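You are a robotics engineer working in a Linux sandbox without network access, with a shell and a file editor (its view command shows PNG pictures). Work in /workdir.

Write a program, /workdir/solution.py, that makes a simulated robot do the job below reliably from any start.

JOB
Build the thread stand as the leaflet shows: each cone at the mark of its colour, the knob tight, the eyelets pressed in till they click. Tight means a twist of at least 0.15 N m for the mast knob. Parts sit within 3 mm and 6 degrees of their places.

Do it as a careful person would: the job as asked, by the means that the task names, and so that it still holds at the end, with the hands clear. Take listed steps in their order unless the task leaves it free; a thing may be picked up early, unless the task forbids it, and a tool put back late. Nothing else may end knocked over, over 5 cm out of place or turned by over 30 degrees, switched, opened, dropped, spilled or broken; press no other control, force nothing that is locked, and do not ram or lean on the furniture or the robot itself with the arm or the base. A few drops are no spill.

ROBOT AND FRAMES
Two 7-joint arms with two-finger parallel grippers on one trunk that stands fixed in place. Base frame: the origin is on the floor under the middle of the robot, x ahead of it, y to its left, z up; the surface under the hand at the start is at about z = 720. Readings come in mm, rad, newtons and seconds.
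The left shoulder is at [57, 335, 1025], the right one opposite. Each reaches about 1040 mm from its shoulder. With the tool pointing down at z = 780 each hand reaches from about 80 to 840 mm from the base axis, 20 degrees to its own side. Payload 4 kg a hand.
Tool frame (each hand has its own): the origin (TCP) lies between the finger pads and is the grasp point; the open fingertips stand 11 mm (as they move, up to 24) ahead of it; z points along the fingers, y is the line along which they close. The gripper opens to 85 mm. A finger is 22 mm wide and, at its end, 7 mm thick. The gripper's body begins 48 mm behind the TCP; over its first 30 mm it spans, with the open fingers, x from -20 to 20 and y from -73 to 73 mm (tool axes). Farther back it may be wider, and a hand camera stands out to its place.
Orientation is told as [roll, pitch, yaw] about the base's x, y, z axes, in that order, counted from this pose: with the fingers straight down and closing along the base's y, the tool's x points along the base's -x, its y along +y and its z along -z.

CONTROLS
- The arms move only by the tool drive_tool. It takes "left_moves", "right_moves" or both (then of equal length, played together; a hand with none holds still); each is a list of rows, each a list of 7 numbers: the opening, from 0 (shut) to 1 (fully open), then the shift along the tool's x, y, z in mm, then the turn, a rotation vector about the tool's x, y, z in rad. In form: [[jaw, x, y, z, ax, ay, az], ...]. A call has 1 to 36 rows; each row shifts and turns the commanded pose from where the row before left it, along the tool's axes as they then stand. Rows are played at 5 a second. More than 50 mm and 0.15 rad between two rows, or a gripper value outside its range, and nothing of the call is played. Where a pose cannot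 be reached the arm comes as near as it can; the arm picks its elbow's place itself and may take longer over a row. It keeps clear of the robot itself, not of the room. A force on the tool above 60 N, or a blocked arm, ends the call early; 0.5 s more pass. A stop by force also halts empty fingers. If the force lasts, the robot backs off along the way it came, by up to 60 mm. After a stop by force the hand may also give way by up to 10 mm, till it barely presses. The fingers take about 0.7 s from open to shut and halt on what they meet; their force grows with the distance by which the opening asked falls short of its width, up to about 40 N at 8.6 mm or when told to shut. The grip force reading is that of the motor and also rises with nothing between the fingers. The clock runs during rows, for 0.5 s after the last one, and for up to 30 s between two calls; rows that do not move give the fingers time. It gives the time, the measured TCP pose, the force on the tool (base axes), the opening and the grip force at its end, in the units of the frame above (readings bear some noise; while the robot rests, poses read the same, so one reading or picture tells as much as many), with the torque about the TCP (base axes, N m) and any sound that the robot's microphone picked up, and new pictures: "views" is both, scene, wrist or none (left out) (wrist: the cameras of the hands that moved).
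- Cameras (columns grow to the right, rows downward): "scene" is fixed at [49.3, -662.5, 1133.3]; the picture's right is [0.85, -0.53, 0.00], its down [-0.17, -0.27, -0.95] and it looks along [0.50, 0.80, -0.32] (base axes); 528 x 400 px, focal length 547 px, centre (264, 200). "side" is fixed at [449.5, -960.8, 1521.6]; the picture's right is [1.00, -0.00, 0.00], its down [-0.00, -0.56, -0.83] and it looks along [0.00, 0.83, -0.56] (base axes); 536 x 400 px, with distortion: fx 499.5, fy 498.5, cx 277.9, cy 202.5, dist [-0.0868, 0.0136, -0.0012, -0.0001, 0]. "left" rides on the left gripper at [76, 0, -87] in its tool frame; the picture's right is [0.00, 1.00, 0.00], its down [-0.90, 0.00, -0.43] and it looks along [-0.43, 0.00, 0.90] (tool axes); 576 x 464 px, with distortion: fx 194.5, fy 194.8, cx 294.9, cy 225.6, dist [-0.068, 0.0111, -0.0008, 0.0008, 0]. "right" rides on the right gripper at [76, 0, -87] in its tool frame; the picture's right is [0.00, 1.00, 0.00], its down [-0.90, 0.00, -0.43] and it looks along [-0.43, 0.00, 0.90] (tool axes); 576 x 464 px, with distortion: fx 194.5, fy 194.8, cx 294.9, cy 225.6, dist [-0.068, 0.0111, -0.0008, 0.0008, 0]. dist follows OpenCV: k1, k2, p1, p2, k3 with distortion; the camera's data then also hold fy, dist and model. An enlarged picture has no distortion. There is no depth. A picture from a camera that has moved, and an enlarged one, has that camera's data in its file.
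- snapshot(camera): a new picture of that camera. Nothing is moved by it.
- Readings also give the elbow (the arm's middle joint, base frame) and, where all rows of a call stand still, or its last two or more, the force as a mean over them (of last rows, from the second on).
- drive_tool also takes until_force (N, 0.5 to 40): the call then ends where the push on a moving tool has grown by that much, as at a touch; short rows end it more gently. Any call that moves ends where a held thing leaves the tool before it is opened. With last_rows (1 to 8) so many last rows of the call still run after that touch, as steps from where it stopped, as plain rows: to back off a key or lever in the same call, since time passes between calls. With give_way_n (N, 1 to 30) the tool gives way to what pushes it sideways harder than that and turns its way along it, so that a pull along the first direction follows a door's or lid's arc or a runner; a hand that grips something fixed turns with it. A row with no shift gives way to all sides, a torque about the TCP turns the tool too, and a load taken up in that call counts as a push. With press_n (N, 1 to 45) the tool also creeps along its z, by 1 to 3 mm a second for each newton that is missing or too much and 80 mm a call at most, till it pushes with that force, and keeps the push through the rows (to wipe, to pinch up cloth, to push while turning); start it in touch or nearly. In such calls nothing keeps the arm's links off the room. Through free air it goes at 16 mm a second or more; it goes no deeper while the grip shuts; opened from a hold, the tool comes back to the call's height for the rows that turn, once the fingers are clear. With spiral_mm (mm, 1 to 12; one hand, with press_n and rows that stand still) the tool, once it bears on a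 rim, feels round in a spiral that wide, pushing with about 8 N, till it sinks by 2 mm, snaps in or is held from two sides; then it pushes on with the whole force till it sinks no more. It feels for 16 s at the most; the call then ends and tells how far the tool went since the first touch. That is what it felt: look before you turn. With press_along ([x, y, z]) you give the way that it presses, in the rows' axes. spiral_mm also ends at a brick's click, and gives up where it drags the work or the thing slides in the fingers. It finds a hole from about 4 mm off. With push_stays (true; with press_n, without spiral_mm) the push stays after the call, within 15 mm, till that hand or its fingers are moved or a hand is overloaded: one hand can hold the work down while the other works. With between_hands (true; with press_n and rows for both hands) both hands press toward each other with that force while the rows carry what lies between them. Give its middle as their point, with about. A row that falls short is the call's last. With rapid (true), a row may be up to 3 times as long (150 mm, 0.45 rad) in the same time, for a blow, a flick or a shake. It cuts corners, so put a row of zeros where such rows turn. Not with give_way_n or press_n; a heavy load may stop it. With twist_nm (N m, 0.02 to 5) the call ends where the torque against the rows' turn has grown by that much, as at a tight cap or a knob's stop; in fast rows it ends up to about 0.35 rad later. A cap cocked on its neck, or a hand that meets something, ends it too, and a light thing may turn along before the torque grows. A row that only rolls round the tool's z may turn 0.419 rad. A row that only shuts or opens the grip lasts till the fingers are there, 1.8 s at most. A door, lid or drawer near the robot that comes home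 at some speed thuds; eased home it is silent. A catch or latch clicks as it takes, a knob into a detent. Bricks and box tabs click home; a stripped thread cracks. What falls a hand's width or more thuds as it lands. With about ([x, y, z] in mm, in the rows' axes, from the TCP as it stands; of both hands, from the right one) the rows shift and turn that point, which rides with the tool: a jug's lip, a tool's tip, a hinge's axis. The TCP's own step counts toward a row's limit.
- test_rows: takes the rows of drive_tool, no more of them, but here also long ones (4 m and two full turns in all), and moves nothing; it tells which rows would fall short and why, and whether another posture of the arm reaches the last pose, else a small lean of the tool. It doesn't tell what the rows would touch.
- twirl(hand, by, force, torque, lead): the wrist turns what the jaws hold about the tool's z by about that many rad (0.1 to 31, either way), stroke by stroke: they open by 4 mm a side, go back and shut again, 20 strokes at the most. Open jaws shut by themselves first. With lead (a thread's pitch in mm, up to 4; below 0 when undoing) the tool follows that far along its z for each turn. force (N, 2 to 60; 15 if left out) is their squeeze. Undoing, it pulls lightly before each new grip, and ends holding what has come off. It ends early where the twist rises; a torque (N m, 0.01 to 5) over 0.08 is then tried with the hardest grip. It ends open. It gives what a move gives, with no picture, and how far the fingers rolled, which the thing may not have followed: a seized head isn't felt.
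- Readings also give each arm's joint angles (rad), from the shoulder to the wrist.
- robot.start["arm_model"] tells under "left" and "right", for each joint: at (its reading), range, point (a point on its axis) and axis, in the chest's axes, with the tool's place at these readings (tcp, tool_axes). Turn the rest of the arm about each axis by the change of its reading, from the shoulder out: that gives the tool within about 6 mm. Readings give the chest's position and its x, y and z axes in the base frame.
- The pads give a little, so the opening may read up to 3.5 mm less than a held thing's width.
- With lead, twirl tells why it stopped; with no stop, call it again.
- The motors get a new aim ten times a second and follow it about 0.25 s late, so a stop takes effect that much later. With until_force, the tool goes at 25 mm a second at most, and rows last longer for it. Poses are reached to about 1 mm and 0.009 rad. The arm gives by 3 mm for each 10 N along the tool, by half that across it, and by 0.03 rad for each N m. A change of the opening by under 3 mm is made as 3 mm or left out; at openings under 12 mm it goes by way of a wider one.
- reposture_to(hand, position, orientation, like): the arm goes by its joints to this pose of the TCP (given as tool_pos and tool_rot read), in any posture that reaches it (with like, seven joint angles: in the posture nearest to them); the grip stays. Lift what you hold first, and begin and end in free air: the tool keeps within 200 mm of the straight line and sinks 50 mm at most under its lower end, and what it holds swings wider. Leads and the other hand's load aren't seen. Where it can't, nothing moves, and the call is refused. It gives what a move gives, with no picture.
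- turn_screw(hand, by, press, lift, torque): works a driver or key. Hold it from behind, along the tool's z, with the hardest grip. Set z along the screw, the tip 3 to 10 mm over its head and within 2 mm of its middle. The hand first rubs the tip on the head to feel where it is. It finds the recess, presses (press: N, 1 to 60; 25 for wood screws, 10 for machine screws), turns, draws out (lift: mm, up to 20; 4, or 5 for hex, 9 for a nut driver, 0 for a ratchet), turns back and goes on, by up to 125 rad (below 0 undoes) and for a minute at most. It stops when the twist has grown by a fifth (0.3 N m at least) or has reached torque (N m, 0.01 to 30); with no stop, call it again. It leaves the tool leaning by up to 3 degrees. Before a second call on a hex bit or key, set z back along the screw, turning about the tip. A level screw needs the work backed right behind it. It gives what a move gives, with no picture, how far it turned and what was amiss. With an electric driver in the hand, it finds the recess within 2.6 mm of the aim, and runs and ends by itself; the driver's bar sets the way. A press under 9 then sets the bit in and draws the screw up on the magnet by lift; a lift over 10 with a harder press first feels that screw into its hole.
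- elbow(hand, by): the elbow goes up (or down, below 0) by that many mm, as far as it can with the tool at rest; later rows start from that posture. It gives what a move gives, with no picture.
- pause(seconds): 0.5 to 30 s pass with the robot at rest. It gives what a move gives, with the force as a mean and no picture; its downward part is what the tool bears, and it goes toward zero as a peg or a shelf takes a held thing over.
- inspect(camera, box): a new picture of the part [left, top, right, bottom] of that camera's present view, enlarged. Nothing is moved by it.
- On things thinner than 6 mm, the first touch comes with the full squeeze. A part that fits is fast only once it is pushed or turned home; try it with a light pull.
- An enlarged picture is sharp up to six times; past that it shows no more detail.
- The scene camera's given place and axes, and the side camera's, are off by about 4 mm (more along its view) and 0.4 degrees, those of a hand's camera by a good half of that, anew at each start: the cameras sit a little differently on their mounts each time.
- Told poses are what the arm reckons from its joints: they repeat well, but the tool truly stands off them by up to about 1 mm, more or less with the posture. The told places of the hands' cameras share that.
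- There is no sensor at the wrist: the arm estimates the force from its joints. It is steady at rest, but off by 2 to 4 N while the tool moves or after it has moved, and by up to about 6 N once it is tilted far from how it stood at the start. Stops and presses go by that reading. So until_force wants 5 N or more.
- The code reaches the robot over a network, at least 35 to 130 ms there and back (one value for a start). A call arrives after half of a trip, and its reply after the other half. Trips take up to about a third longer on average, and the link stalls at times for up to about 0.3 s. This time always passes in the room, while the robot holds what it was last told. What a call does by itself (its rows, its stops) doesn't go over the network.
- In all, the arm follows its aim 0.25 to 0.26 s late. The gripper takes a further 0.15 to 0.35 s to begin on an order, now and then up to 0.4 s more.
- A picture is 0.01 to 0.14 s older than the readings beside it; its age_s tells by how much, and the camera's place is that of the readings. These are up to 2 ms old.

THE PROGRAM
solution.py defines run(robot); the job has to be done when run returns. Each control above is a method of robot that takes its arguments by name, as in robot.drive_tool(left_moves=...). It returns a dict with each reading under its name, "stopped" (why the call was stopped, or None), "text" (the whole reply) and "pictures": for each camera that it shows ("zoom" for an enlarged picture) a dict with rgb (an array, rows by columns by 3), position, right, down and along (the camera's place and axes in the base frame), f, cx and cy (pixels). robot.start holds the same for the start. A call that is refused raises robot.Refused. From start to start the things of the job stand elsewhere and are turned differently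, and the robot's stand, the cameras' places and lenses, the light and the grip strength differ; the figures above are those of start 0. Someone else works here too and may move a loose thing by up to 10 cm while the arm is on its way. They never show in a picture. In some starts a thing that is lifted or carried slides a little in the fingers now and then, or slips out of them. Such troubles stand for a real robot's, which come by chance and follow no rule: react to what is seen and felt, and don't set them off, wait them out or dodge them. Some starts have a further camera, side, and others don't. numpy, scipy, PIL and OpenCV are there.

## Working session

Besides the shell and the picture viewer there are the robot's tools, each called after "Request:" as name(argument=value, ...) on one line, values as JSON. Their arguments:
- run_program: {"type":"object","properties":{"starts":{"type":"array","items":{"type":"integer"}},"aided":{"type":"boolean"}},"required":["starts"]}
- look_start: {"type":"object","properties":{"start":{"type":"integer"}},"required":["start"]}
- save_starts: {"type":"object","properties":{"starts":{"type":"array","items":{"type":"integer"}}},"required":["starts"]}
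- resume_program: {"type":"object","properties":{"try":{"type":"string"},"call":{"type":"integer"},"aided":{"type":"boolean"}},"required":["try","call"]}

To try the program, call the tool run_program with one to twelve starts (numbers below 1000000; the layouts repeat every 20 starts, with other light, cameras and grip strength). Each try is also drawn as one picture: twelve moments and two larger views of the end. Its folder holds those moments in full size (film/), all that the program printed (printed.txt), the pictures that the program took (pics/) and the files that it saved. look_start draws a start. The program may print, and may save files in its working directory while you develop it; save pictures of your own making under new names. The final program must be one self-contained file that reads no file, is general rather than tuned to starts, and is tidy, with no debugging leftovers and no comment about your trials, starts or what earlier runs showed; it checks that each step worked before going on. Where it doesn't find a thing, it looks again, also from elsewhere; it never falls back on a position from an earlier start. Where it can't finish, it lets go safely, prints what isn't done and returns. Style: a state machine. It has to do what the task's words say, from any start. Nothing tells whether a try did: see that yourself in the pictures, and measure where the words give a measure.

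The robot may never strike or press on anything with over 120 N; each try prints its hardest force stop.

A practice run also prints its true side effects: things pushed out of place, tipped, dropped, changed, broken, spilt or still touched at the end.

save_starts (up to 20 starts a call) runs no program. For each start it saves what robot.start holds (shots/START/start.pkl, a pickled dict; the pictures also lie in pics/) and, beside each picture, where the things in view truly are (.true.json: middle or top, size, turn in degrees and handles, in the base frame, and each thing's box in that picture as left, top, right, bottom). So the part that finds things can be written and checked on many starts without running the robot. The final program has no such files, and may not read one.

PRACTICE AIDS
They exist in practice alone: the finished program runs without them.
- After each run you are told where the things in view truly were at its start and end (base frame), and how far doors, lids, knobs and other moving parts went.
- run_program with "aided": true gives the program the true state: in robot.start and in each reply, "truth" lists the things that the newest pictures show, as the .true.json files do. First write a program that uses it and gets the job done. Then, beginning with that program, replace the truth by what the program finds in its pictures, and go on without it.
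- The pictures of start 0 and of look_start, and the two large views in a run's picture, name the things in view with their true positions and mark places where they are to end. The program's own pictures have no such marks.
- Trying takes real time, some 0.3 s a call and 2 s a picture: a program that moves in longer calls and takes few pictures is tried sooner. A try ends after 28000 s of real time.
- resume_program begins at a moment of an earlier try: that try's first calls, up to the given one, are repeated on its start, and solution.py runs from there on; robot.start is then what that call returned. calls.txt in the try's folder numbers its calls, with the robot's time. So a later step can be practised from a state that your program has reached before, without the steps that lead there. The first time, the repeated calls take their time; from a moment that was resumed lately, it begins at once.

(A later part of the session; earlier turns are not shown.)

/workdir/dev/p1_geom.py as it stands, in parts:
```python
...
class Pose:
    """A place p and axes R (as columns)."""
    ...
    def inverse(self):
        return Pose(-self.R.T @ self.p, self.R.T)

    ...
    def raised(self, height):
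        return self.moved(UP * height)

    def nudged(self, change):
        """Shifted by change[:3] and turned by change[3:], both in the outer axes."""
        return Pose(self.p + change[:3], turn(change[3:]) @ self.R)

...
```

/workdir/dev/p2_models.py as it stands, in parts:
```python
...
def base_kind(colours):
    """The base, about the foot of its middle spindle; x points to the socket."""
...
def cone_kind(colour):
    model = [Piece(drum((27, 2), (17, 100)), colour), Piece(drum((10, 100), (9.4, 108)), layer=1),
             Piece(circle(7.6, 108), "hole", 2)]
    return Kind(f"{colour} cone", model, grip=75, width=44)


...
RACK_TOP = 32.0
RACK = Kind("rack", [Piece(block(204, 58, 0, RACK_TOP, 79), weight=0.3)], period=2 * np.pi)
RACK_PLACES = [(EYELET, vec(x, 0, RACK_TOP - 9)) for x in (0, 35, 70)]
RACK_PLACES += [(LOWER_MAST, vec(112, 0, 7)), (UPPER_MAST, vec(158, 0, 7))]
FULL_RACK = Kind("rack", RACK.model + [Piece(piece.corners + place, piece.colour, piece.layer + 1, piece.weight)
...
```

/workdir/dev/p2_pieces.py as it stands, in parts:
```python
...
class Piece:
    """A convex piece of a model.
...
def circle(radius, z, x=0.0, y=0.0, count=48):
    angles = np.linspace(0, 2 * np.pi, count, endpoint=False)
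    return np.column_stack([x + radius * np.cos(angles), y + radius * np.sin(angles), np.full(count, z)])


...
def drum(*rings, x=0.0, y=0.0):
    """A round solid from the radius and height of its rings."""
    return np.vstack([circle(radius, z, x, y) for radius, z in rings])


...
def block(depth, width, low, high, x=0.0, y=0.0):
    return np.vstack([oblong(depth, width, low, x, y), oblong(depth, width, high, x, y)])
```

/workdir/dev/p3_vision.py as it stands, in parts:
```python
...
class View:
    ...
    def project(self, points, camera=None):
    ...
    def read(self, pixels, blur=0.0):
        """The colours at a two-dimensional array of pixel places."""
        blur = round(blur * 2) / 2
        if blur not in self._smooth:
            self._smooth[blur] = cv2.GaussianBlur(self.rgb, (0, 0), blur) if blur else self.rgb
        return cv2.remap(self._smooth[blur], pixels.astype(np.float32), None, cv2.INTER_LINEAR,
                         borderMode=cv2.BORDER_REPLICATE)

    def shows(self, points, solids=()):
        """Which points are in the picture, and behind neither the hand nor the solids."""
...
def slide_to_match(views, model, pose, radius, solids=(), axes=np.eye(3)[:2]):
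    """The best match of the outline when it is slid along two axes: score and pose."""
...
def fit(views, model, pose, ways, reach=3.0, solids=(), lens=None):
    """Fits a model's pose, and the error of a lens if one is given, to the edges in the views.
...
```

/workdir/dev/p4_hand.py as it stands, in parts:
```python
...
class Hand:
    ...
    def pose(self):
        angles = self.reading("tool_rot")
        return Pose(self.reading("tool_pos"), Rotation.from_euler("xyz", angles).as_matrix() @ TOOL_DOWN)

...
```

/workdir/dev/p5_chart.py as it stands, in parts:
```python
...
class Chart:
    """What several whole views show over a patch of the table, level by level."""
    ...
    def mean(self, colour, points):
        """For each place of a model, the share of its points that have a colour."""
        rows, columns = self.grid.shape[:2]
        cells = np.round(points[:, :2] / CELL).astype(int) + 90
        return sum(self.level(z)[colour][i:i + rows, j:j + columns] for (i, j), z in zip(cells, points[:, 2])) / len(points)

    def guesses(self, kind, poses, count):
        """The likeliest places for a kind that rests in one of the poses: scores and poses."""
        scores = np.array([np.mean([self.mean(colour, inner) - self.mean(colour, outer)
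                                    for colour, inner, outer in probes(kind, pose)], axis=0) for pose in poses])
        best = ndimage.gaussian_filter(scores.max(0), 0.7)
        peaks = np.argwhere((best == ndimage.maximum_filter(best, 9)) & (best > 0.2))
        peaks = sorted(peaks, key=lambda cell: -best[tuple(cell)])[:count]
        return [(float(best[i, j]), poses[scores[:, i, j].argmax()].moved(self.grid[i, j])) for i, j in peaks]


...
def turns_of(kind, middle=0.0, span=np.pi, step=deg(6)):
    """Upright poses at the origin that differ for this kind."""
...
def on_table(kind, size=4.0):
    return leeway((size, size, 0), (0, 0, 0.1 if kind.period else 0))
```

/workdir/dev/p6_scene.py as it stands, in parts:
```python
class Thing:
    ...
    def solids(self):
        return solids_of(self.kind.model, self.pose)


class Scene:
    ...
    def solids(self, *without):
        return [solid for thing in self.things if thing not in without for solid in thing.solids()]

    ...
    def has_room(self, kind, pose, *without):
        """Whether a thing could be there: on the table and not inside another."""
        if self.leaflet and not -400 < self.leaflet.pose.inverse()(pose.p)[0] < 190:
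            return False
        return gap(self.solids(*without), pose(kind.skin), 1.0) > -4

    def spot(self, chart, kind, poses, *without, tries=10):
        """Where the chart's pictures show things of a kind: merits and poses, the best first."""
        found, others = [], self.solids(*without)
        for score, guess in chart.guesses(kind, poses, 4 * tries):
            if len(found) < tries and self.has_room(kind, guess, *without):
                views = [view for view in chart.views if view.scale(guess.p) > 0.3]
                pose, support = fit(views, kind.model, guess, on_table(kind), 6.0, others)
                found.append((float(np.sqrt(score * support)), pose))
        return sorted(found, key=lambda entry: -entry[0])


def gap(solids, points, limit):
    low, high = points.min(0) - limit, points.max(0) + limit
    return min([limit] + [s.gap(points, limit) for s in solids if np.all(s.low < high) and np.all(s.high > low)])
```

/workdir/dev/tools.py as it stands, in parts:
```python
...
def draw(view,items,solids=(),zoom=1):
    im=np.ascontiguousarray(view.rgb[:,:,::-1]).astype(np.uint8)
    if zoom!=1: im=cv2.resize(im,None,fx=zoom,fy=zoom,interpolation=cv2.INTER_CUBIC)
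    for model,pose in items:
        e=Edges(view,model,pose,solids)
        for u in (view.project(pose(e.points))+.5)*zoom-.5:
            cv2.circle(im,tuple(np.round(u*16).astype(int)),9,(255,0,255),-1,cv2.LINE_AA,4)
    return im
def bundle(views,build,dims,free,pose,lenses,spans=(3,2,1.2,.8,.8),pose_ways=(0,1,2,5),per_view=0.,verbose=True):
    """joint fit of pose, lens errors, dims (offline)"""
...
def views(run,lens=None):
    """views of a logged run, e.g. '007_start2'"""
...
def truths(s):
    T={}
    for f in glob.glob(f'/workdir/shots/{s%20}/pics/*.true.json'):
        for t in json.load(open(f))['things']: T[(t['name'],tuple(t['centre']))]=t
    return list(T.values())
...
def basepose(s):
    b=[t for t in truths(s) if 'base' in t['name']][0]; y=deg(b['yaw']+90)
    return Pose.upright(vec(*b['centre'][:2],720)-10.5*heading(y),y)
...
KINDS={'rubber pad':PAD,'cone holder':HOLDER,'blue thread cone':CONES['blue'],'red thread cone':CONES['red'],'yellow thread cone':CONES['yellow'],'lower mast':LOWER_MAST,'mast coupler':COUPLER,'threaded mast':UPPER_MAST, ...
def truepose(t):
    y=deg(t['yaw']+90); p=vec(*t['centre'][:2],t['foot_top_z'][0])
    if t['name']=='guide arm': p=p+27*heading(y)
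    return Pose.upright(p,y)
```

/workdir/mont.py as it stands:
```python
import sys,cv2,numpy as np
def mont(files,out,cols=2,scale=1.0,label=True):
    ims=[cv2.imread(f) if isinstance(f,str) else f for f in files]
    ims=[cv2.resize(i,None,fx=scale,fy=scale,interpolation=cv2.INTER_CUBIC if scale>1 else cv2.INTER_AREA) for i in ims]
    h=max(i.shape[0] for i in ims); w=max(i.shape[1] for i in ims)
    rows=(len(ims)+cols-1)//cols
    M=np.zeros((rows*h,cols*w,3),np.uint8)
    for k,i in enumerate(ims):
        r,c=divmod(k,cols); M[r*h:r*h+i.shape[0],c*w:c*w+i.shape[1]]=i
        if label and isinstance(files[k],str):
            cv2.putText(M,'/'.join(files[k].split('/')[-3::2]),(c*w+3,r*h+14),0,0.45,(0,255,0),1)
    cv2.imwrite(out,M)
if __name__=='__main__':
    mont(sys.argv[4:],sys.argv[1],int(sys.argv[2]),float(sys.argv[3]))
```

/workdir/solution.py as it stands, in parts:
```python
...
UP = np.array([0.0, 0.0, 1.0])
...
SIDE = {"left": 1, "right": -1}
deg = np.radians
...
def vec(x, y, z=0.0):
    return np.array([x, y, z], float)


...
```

View /tmp/m.png

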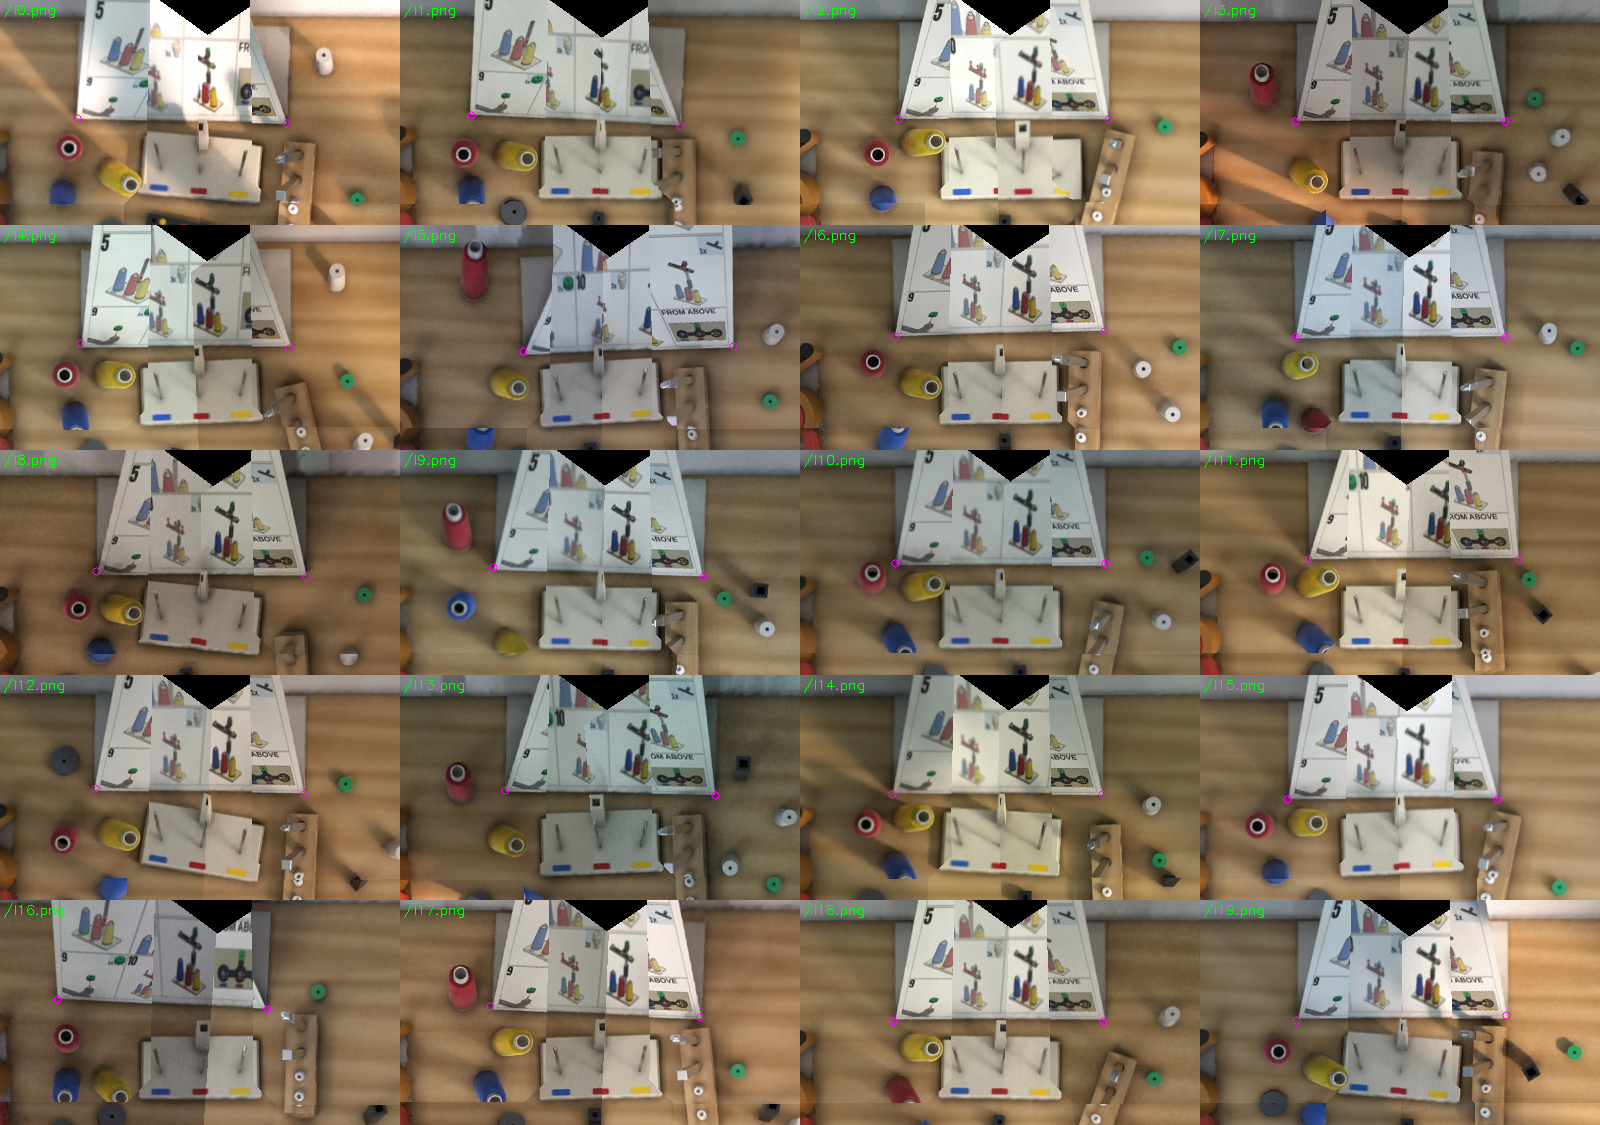

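```bash
cd /workdir/dev; cat > t3.py <<'E'
from tools import *
exec(open('p5_chart.py').read()); exec(open('p6_scene.py').read())
out=[]
for s,n in ((1,'mast coupler'),(3,'mast coupler'),(10,'red thread cone'),(13,'blue thread cone'),(8,'thread eyelet')):
    lens={}; A=views(f'00[678]_start{s}',lens); b=basepose(s); BASE=base_kind(THREADS)
    for h in SIDE: fit([v for v in A if v.tag=='calib' and v.hand==h],BASE.model,b,on_table(BASE),8,lens=lens[h])
    V=[v for v in A if v.tag=='survey']; k=KINDS[n] if 'eye' not in n else FULL_RACK
    ch=Chart(V,b.p-(330,480,0),b.p+(330,480,0)); T=[truepose(t) for t in truths(s) if t['name']==n][0]
    print(s,n,T.p-b.p,[(round(a,2),(p.p-b.p)[:2].round().tolist()) for a,p in ch.guesses(k,turns_of(k),8)])
    for v in V:
        if v.shows(T.p[None])[0]:
            u=v.project(T.p+UP*k.height/2).astype(int); im=draw(v,[(k.model,T)],zoom=3); x,y=np.clip(u*3-150,0,None); out.append(im[y:y+300,x:x+300])
mont(out,'/tmp/m.png',5,1)
E
python3 t3.py
```

```text
1 mast coupler [ -30.5 -281.     0. ] [(0.76, [-147.0, 45.0]), (0.72, [-144.0, 81.0]), (0.72, [-147.0, -36.0]), (0.7, [-147.0, 12.0]), (0.68, [-147.0, -72.0]), (0.66, [-39.0, -279.0]), (0.6, [-102.0, 6.0]), (0.46, [81.0, 393.0])]
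3 mast coupler [ -28.5 -339.     0. ] [(0.8, [-156.0, 39.0]), (0.77, [-168.0, -30.0]), (0.74, [-318.0, 363.0]), (0.74, [-150.0, 81.0]), (0.72, [-117.0, 3.0]), (0.66, [-318.0, -468.0]), (0.65, [-321.0, -426.0]), (0.64, [-318.0, 336.0])]
10 red thread cone [ 89.5 256.    0. ] [(0.47, [78.0, 252.0]), (0.41, [-36.0, 408.0]), (0.35, [-30.0, 447.0]), (0.29, [-108.0, 381.0]), (0.25, [-195.0, 357.0]), (0.22, [-192.0, 375.0])]
13 blue thread cone [-117.506  128.366    0.   ] [(0.55, [-129.0, 114.0]), (0.46, [-87.0, -468.0]), (0.34, [-42.0, -465.0]), (0.33, [-24.0, -468.0])]
8 thread eyelet [-190.558 -196.098   23.   ] [(0.76, [-123.0, -192.0]), (0.75, [-192.0, -195.0]), (0.53, [-159.0, -195.0]), (0.53, [-228.0, -195.0]), (0.5, [-87.0, -192.0]), (0.44, [-288.0, 252.0]), (0.44, [-288.0, 321.0]), (0.43, [-288.0, -267.0])]
```

View /tmp/m.png

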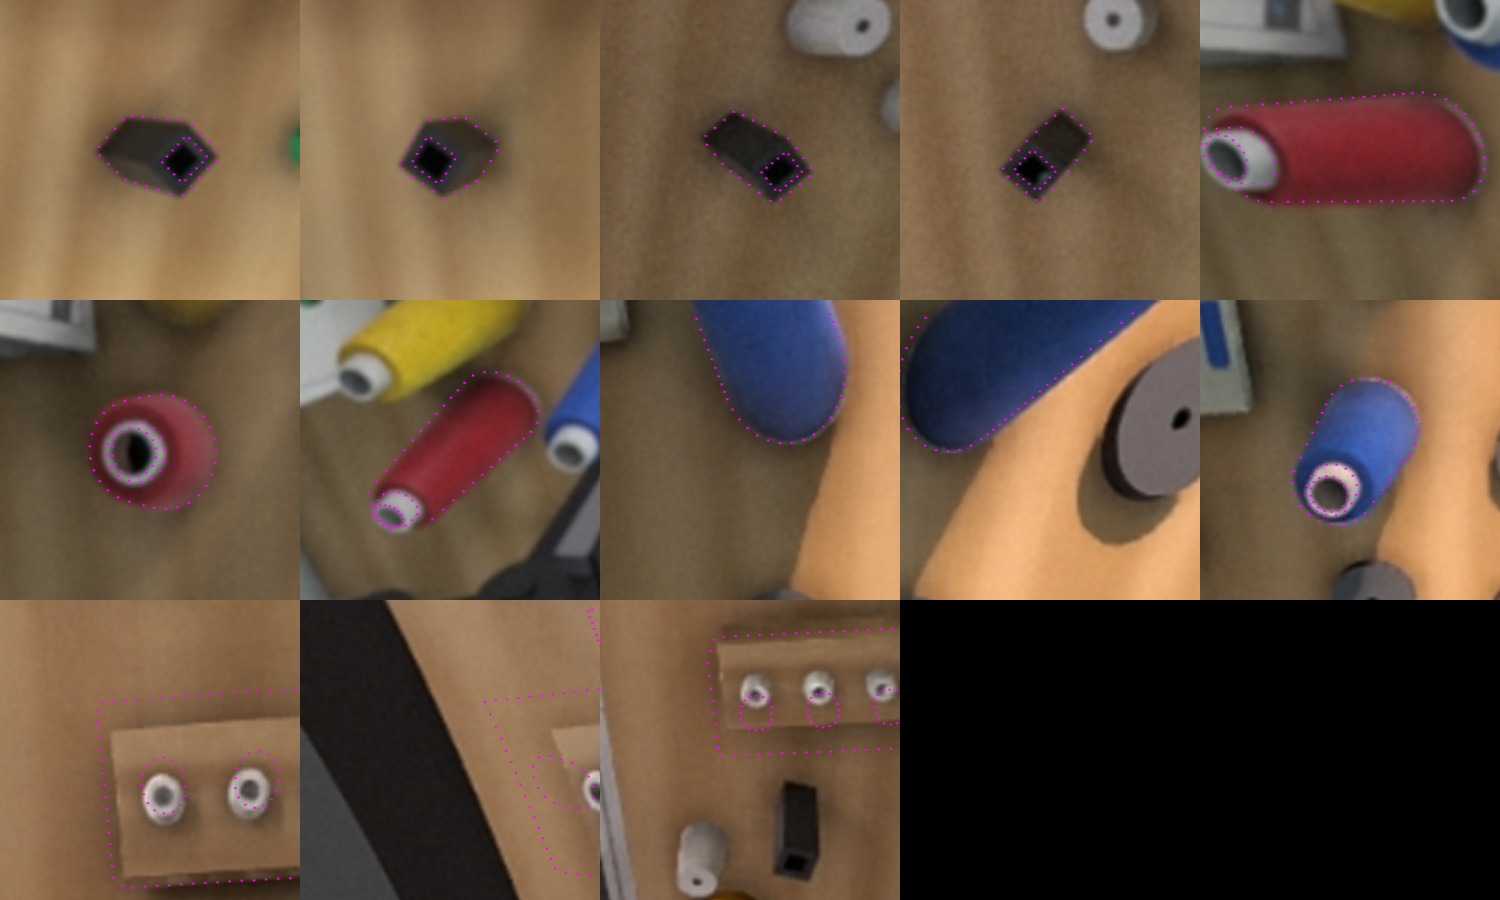

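```bash
cd /workdir/dev; cat > c6.py <<'E'
from tools import *
exec(open('p5_chart.py').read())
for s in (0,5,12):
    lens={}; A=views(f'00[678]_start{s}',lens); b=basepose(s); BASE=base_kind(THREADS)
    for h in SIDE: fit([v for v in A if v.tag=='calib' and v.hand==h],BASE.model,b,on_table(BASE),8,lens=lens[h])
    V=[v for v in A if v.tag=='survey']
    T={t['name']:truepose(t) for t in truths(s)}
    for c in ('blue','red'):
        bundle(V,lambda d:[Piece(drum((d['r'],2),(d['t'],d['z1'])),c),Piece(drum((d['a'],d['z1']),(9.4,108)),None,1),Piece(circle(7.6,108),'hole',2)],dict(r=27,t=17,z1=98,a=10.5),['r','t','z1','a'],T[c+' thread cone'],[],pose_ways=(0,1))
    p=T['thread eyelet'].raised(-23)
    bundle([v for v in V if v.hand=='right'],lambda d:[Piece(block(d['x1']-d['x0'],d['w'],0,32,(d['x1']+d['x0'])/2),weight=.5)]+FULL_RACK.model[1:],dict(x0=-24,x1=182,w=58),['x0','x1','w'],p,[])
    print(p.inverse()(T['lower mast'].p),p.inverse()(T['threaded mast'].p))
E
python3 c6.py | grep -v '^pose'
python3 - <<'E'
s=open('/workdir/dev/p6_scene.py').read()
s=s.replace("        return gap(self.solids(*without), pose(kind.skin), 1.0) > -4\n","        points = pose(kind.skin)\n        low = points[points[:, 2] < points[:, 2].min() + 8].mean(0, keepdims=True)\n        others = self.solids(*without)\n        return gap(others, points, 1.0) > -5 and gap(others, low, 2.0) > 1\n")
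s=s.replace("                pose, support = fit(views, kind.model, guess, on_table(kind), 6.0, others)","                guess = slide_to_match(views, kind.model, guess, 6 + kind.height / 7, others)[1]\n                pose, support = fit(views, kind.model, guess, on_table(kind), 4.0, others)")
open('/workdir/dev/p6_scene.py','w').write(s)
s=open('/workdir/dev/p5_chart.py').read()
s=s.replace("self.mean(colour, inner) - self.mean(colour, outer)","self.mean(colour, inner) - 0.8 * self.mean(colour, outer)").replace("(best > 0.2)","(best > 0.25)")
open('/workdir/dev/p5_chart.py','w').write(s)
E
OMP_NUM_THREADS=1 python3 t2.py 0 1 2 3 4 5 6 7 8 9 > /tmp/a.txt 2>&1 & OMP_NUM_THREADS=1 python3 t2.py 10 11 12 13 14 15 16 17 18 19 >/tmp/b.txt 2>&1; wait; cat /tmp/a.txt /tmp/b.txt | sed 's/cal.*rack/rack/'
```

```text
{'r': 26.53, 't': 17.93, 'z1': 97.28, 'a': 9.94}
{'r': 26.34, 't': 16.84, 'z1': 98.82, 'a': 10.86}
{'x0': -26.12, 'x1': 180.04, 'w': 53.42}
[111.288  -0.238   7.   ] [157.385  -0.021   7.   ]
{'r': 26.6, 't': 17.95, 'z1': 97.05, 'a': 9.69}
{'r': 24.73, 't': 17.79, 'z1': 98.02, 'a': 9.83}
{'x0': -26.41, 'x1': 179.77, 'w': 53.3}
[111.162   0.182   7.   ] [157.256   0.771   7.   ]
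{'r': 26.62, 't': 17.9, 'z1': 97.17, 'a': 9.63}
{'r': 25.72, 't': 17.87, 'z1': 98.33, 'a': 9.91}
{'x0': -26.99, 'x1': 179.71, 'w': 53.43}
[112.106  -1.088   7.   ] [158.148  -1.482   7.   ]
0 rack:.77/.56 guide :.83/.20 blue c:.67/.32 red co:.63/.31 yellow:.67/.28 pad:.97/.36 cone h:.81/.38 knob:.85/.00 couple:.78/.00  5
1 rack:.75/.52 guide :.78/.28 blue c:.70/.62 red co:.64/.31 yellow:.67/.28 pad:.96/.41 cone h:.76/.35 knob:.87/.00 couple!!!:.59/.42  5
2 rack:.71/.53 guide :.78/.27 blue c:.73/.35 red co:.70/.34 yellow:.68/.23 pad:.98/.34 cone h:.68/.43 knob:.78/.00 couple!!!:.58/.00  5
3 rack:.72/.52 guide :.76/.26 blue c:.68/.31 red co:.70/.69 yellow:.72/.29 pad:.98/.30 cone h:.76/.38 knob:.82/.00 couple:.75/.00  5
4 rack:.76/.52 guide :.78/.27 blue c:.74/.32 red co:.67/.29 yellow:.66/.29 pad:.88/.36 cone h:.78/.35 knob:.87/.00 couple!!!:.60/.43  5
5 rack:.75/.54 guide :.80/.27 blue c:.78/.29 red co:.66/.33 yellow:.66/.30 pad:.98/.38 cone h:.78/.32 knob:.87/.00 couple:.91/.00  5
6 rack:.74/.50 guide :.80/.25 blue c:.78/.26 red co:.68/.28 yellow:.70/.27 pad:.97/.36 cone h:.78/.32 knob:.87/.00 couple!!!:.55/.38  5
7 rack:.75/.54 guide :.78/.26 blue c:.72/.36 red co:.66/.26 yellow:.66/.29 pad:.95/.36 cone h:.75/.33 knob:.89/.00 couple:.76/.00  5
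8 rack:.70/.50 guide :.75/.25 blue c:.76/.33 red co:.64/.31 yellow:.69/.30 pad:.98/.35 cone h:.84/.40 knob:.89/.00 couple:.83/.00  5
9 rack:.73/.51 guide :.77/.27 blue c:.67/.39 red co:.67/.50 yellow:.64/.29 pad:.92/.40 cone h:.79/.35 knob:.84/.00 couple:.88/.40  5
10 rack:.74/.48 guide :.76/.25 blue c:.69/.28 red co:.60/.24 yellow:.66/.26 pad:.97/.29 cone h:.76/.39 knob:.85/.00 couple:.78/.43  5
11 rack:.75/.52 guide :.81/.26 blue c:.72/.27 red co:.63/.34 yellow:.66/.25 pad:.95/.33 cone h:.69/.38 knob:.88/.00 couple:.80/.00  5
12 rack:.75/.54 guide :.84/.26 blue c:.74/.35 red co:.68/.31 yellow:.68/.24 pad:.95/.33 cone h:.79/.38 knob:.87/.00 couple!!!:.57/.44  5
13 rack:.60/.54 guide :.81/.26 blue c:.74/.36 red co:.72/.38 yellow:.66/.31 pad:.92/.35 cone h:.79/.42 knob:.85/.00 couple:.84/.44  5
Traceback (most recent call last):
  File "/workdir/dev/t2.py", line 19, in <module>
    line+=f"{k.name[:6]}{'' if ok else '!!!'}:{F[len(T)-1][0]:.2f}/{F[len(T)][0] if len(F)>len(T) else 0:.2f} ".replace('0.','.')
                                               ~^^^^^^^^^^
IndexError: list index out of range
```

```bash
cd /workdir/dev; python3 - <<'E'
s=open('p2_models.py').read()
s=s.replace("Piece(drum((27, 2), (17, 100)), colour), Piece(drum((10, 100), (9.4, 108)), layer=1)","Piece(drum((26.7, 2), (17.8, 97.5)), colour), Piece(drum((9.9, 97.5), (9.4, 108)), layer=1)")
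s=s.replace("block(204, 58, 0, RACK_TOP, 79)","block(206.5, 53.5, 0, RACK_TOP, 76.7)").replace("vec(112, 0, 7)","vec(111.5, 0, 7)").replace("vec(158, 0, 7)","vec(157.5, 0, 7)")
open('p2_models.py','w').write(s)
s=open('p6_scene.py').read()
s=s.replace("""                guess = slide_to_match(views, kind.model, guess, 6 + kind.height / 7, others)[1]
                pose, support = fit(views, kind.model, guess, on_table(kind), 4.0, others)
""","""                pose, support = match(views, kind, guess, 6 + kind.height / 8, others)
""")
s=s.replace("def gap(solids",'''def match(views, kind, guess, radius, solids):
    """Fits a thing on the table whose place is known within a radius, and its turn roughly."""
    yaws = {0: [0], np.pi / 2: range(-45, 45, 15)}.get(kind.period, (-4, 0, 4))
    trials = [slide_to_match(views, kind.model, guess.nudged(np.r_[0, 0, 0, UP * deg(yaw)]), radius, solids) for yaw in yaws]
    return fit(views, kind.model, max(trials, key=lambda trial: trial[0])[1], on_table(kind), 4.0, solids)


def gap(solids''')
open('p6_scene.py','w').write(s)
s=open('t2.py').read()
s=s.replace("        ok=all","        F+=[(0,Pose())]*3\n        ok=all")
open('t2.py','w').write(s)
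E
OMP_NUM_THREADS=1 python3 t2.py 0 1 2 3 4 5 6 7 8 9 > /tmp/a.txt 2>&1 & OMP_NUM_THREADS=1 python3 t2.py 10 11 12 13 14 15 16 17 18 19 >/tmp/b.txt 2>&1; wait; cat /tmp/a.txt /tmp/b.txt | sed 's/cal.*rack/rack/'
```

```text
0 rack:.82/.61 guide :.83/.20 blue c:.69/.37 red co:.65/.34 yellow:.71/.31 pad:.97/.36 cone h:.81/.38 knob:.85/.00 couple:.78/.00  10
1 rack:.79/.56 guide :.78/.28 blue c:.73/.35 red co:.69/.28 yellow:.72/.29 pad:.96/.41 cone h:.76/.35 knob:.87/.00 couple:.78/.40  8
2 rack:.76/.56 guide :.78/.27 blue c:.77/.33 red co:.76/.31 yellow:.75/.21 pad:.98/.34 cone h:.68/.43 knob:.78/.00 couple:.74/.00  11
3 rack:.77/.57 guide :.76/.27 blue c:.72/.31 red co:.76/.32 yellow:.76/.31 pad:.98/.30 cone h:.76/.38 knob:.82/.00 couple:.75/.00  10
4 rack:.80/.56 guide :.78/.27 blue c:.75/.33 red co:.72/.32 yellow:.71/.30 pad:.88/.36 cone h:.78/.35 knob:.87/.00 couple:.78/.38  11
5 rack:.79/.57 guide :.80/.27 blue c:.80/.30 red co:.71/.34 yellow:.71/.30 pad:.98/.38 cone h:.78/.31 knob:.87/.00 couple:.91/.00  10
6 rack:.79/.52 guide :.80/.26 blue c:.80/.24 red co:.72/.33 yellow:.75/.26 pad:.97/.36 cone h:.78/.32 knob:.87/.00 couple:.76/.41  7
7 rack:.79/.59 guide :.78/.26 blue c:.75/.39 red co:.70/.31 yellow:.69/.30 pad:.95/.36 cone h:.75/.33 knob:.89/.00 couple:.76/.00  7
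8 rack:.74/.53 guide :.75/.24 blue c:.78/.33 red co:.69/.33 yellow:.73/.29 pad:.98/.35 cone h:.84/.40 knob:.89/.00 couple:.83/.00  9
9 rack:.78/.55 guide :.77/.27 blue c:.69/.35 red co:.73/.36 yellow:.70/.28 pad:.92/.40 cone h:.79/.35 knob:.84/.00 couple:.88/.47  9
10 rack:.79/.53 guide :.76/.25 blue c:.73/.31 red co:.63/.28 yellow:.71/.28 pad:.97/.29 cone h:.76/.39 knob:.85/.00 couple:.77/.40  11
11 rack:.79/.57 guide :.81/.26 blue c:.76/.24 red co:.67/.31 yellow:.74/.28 pad:.95/.33 cone h:.69/.38 knob:.88/.00 couple:.80/.00  9
12 rack:.80/.58 guide :.84/.26 blue c:.78/.29 red co:.73/.33 yellow:.73/.26 pad:.95/.33 cone h:.79/.38 knob:.87/.00 couple:.73/.43  9
13 rack:.78/.57 guide :.81/.26 blue c:.78/.29 red co:.76/.38 yellow:.70/.32 pad:.92/.36 cone h:.79/.42 knob:.85/.00 couple:.83/.45  8
14 rack:.72/.55 guide :.73/.25 blue c:.72/.33 red co:.66/.32 yellow:.69/.30 pad:.90/.44 cone h:.69/.30 knob:.88/.00 couple!!!:.00/.00  8
15 rack:.78/.59 guide :.77/.27 blue c:.76/.35 red co:.70/.35 yellow:.72/.24 pad:.98/.34 cone h:.66/.27 knob:.84/.00 couple:.76/.42  9
16 rack:.79/.59 guide :.84/.27 blue c:.74/.37 red co:.69/.40 yellow:.69/.30 pad:.97/.34 cone h:.81/.35 knob:.84/.00 couple:.82/.39  8
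17 rack:.80/.57 guide :.78/.25 blue c:.79/.35 red co:.78/.33 yellow:.74/.30 pad:.98/.29 cone h:.78/.35 knob:.88/.00 couple:.75/.00  6
18 rack:.80/.61 guide :.82/.26 blue c:.74/.29 red co:.76/.34 yellow:.74/.27 pad:.95/.40 cone h:.76/.36 knob:.89/.00 couple:.78/.46  7
19 rack:.81/.60 guide :.78/.29 blue c:.77/.30 red co:.67/.33 yellow:.73/.30 pad:.94/.33 cone h:.78/.38 knob:.87/.00 couple:.77/.00  8
```

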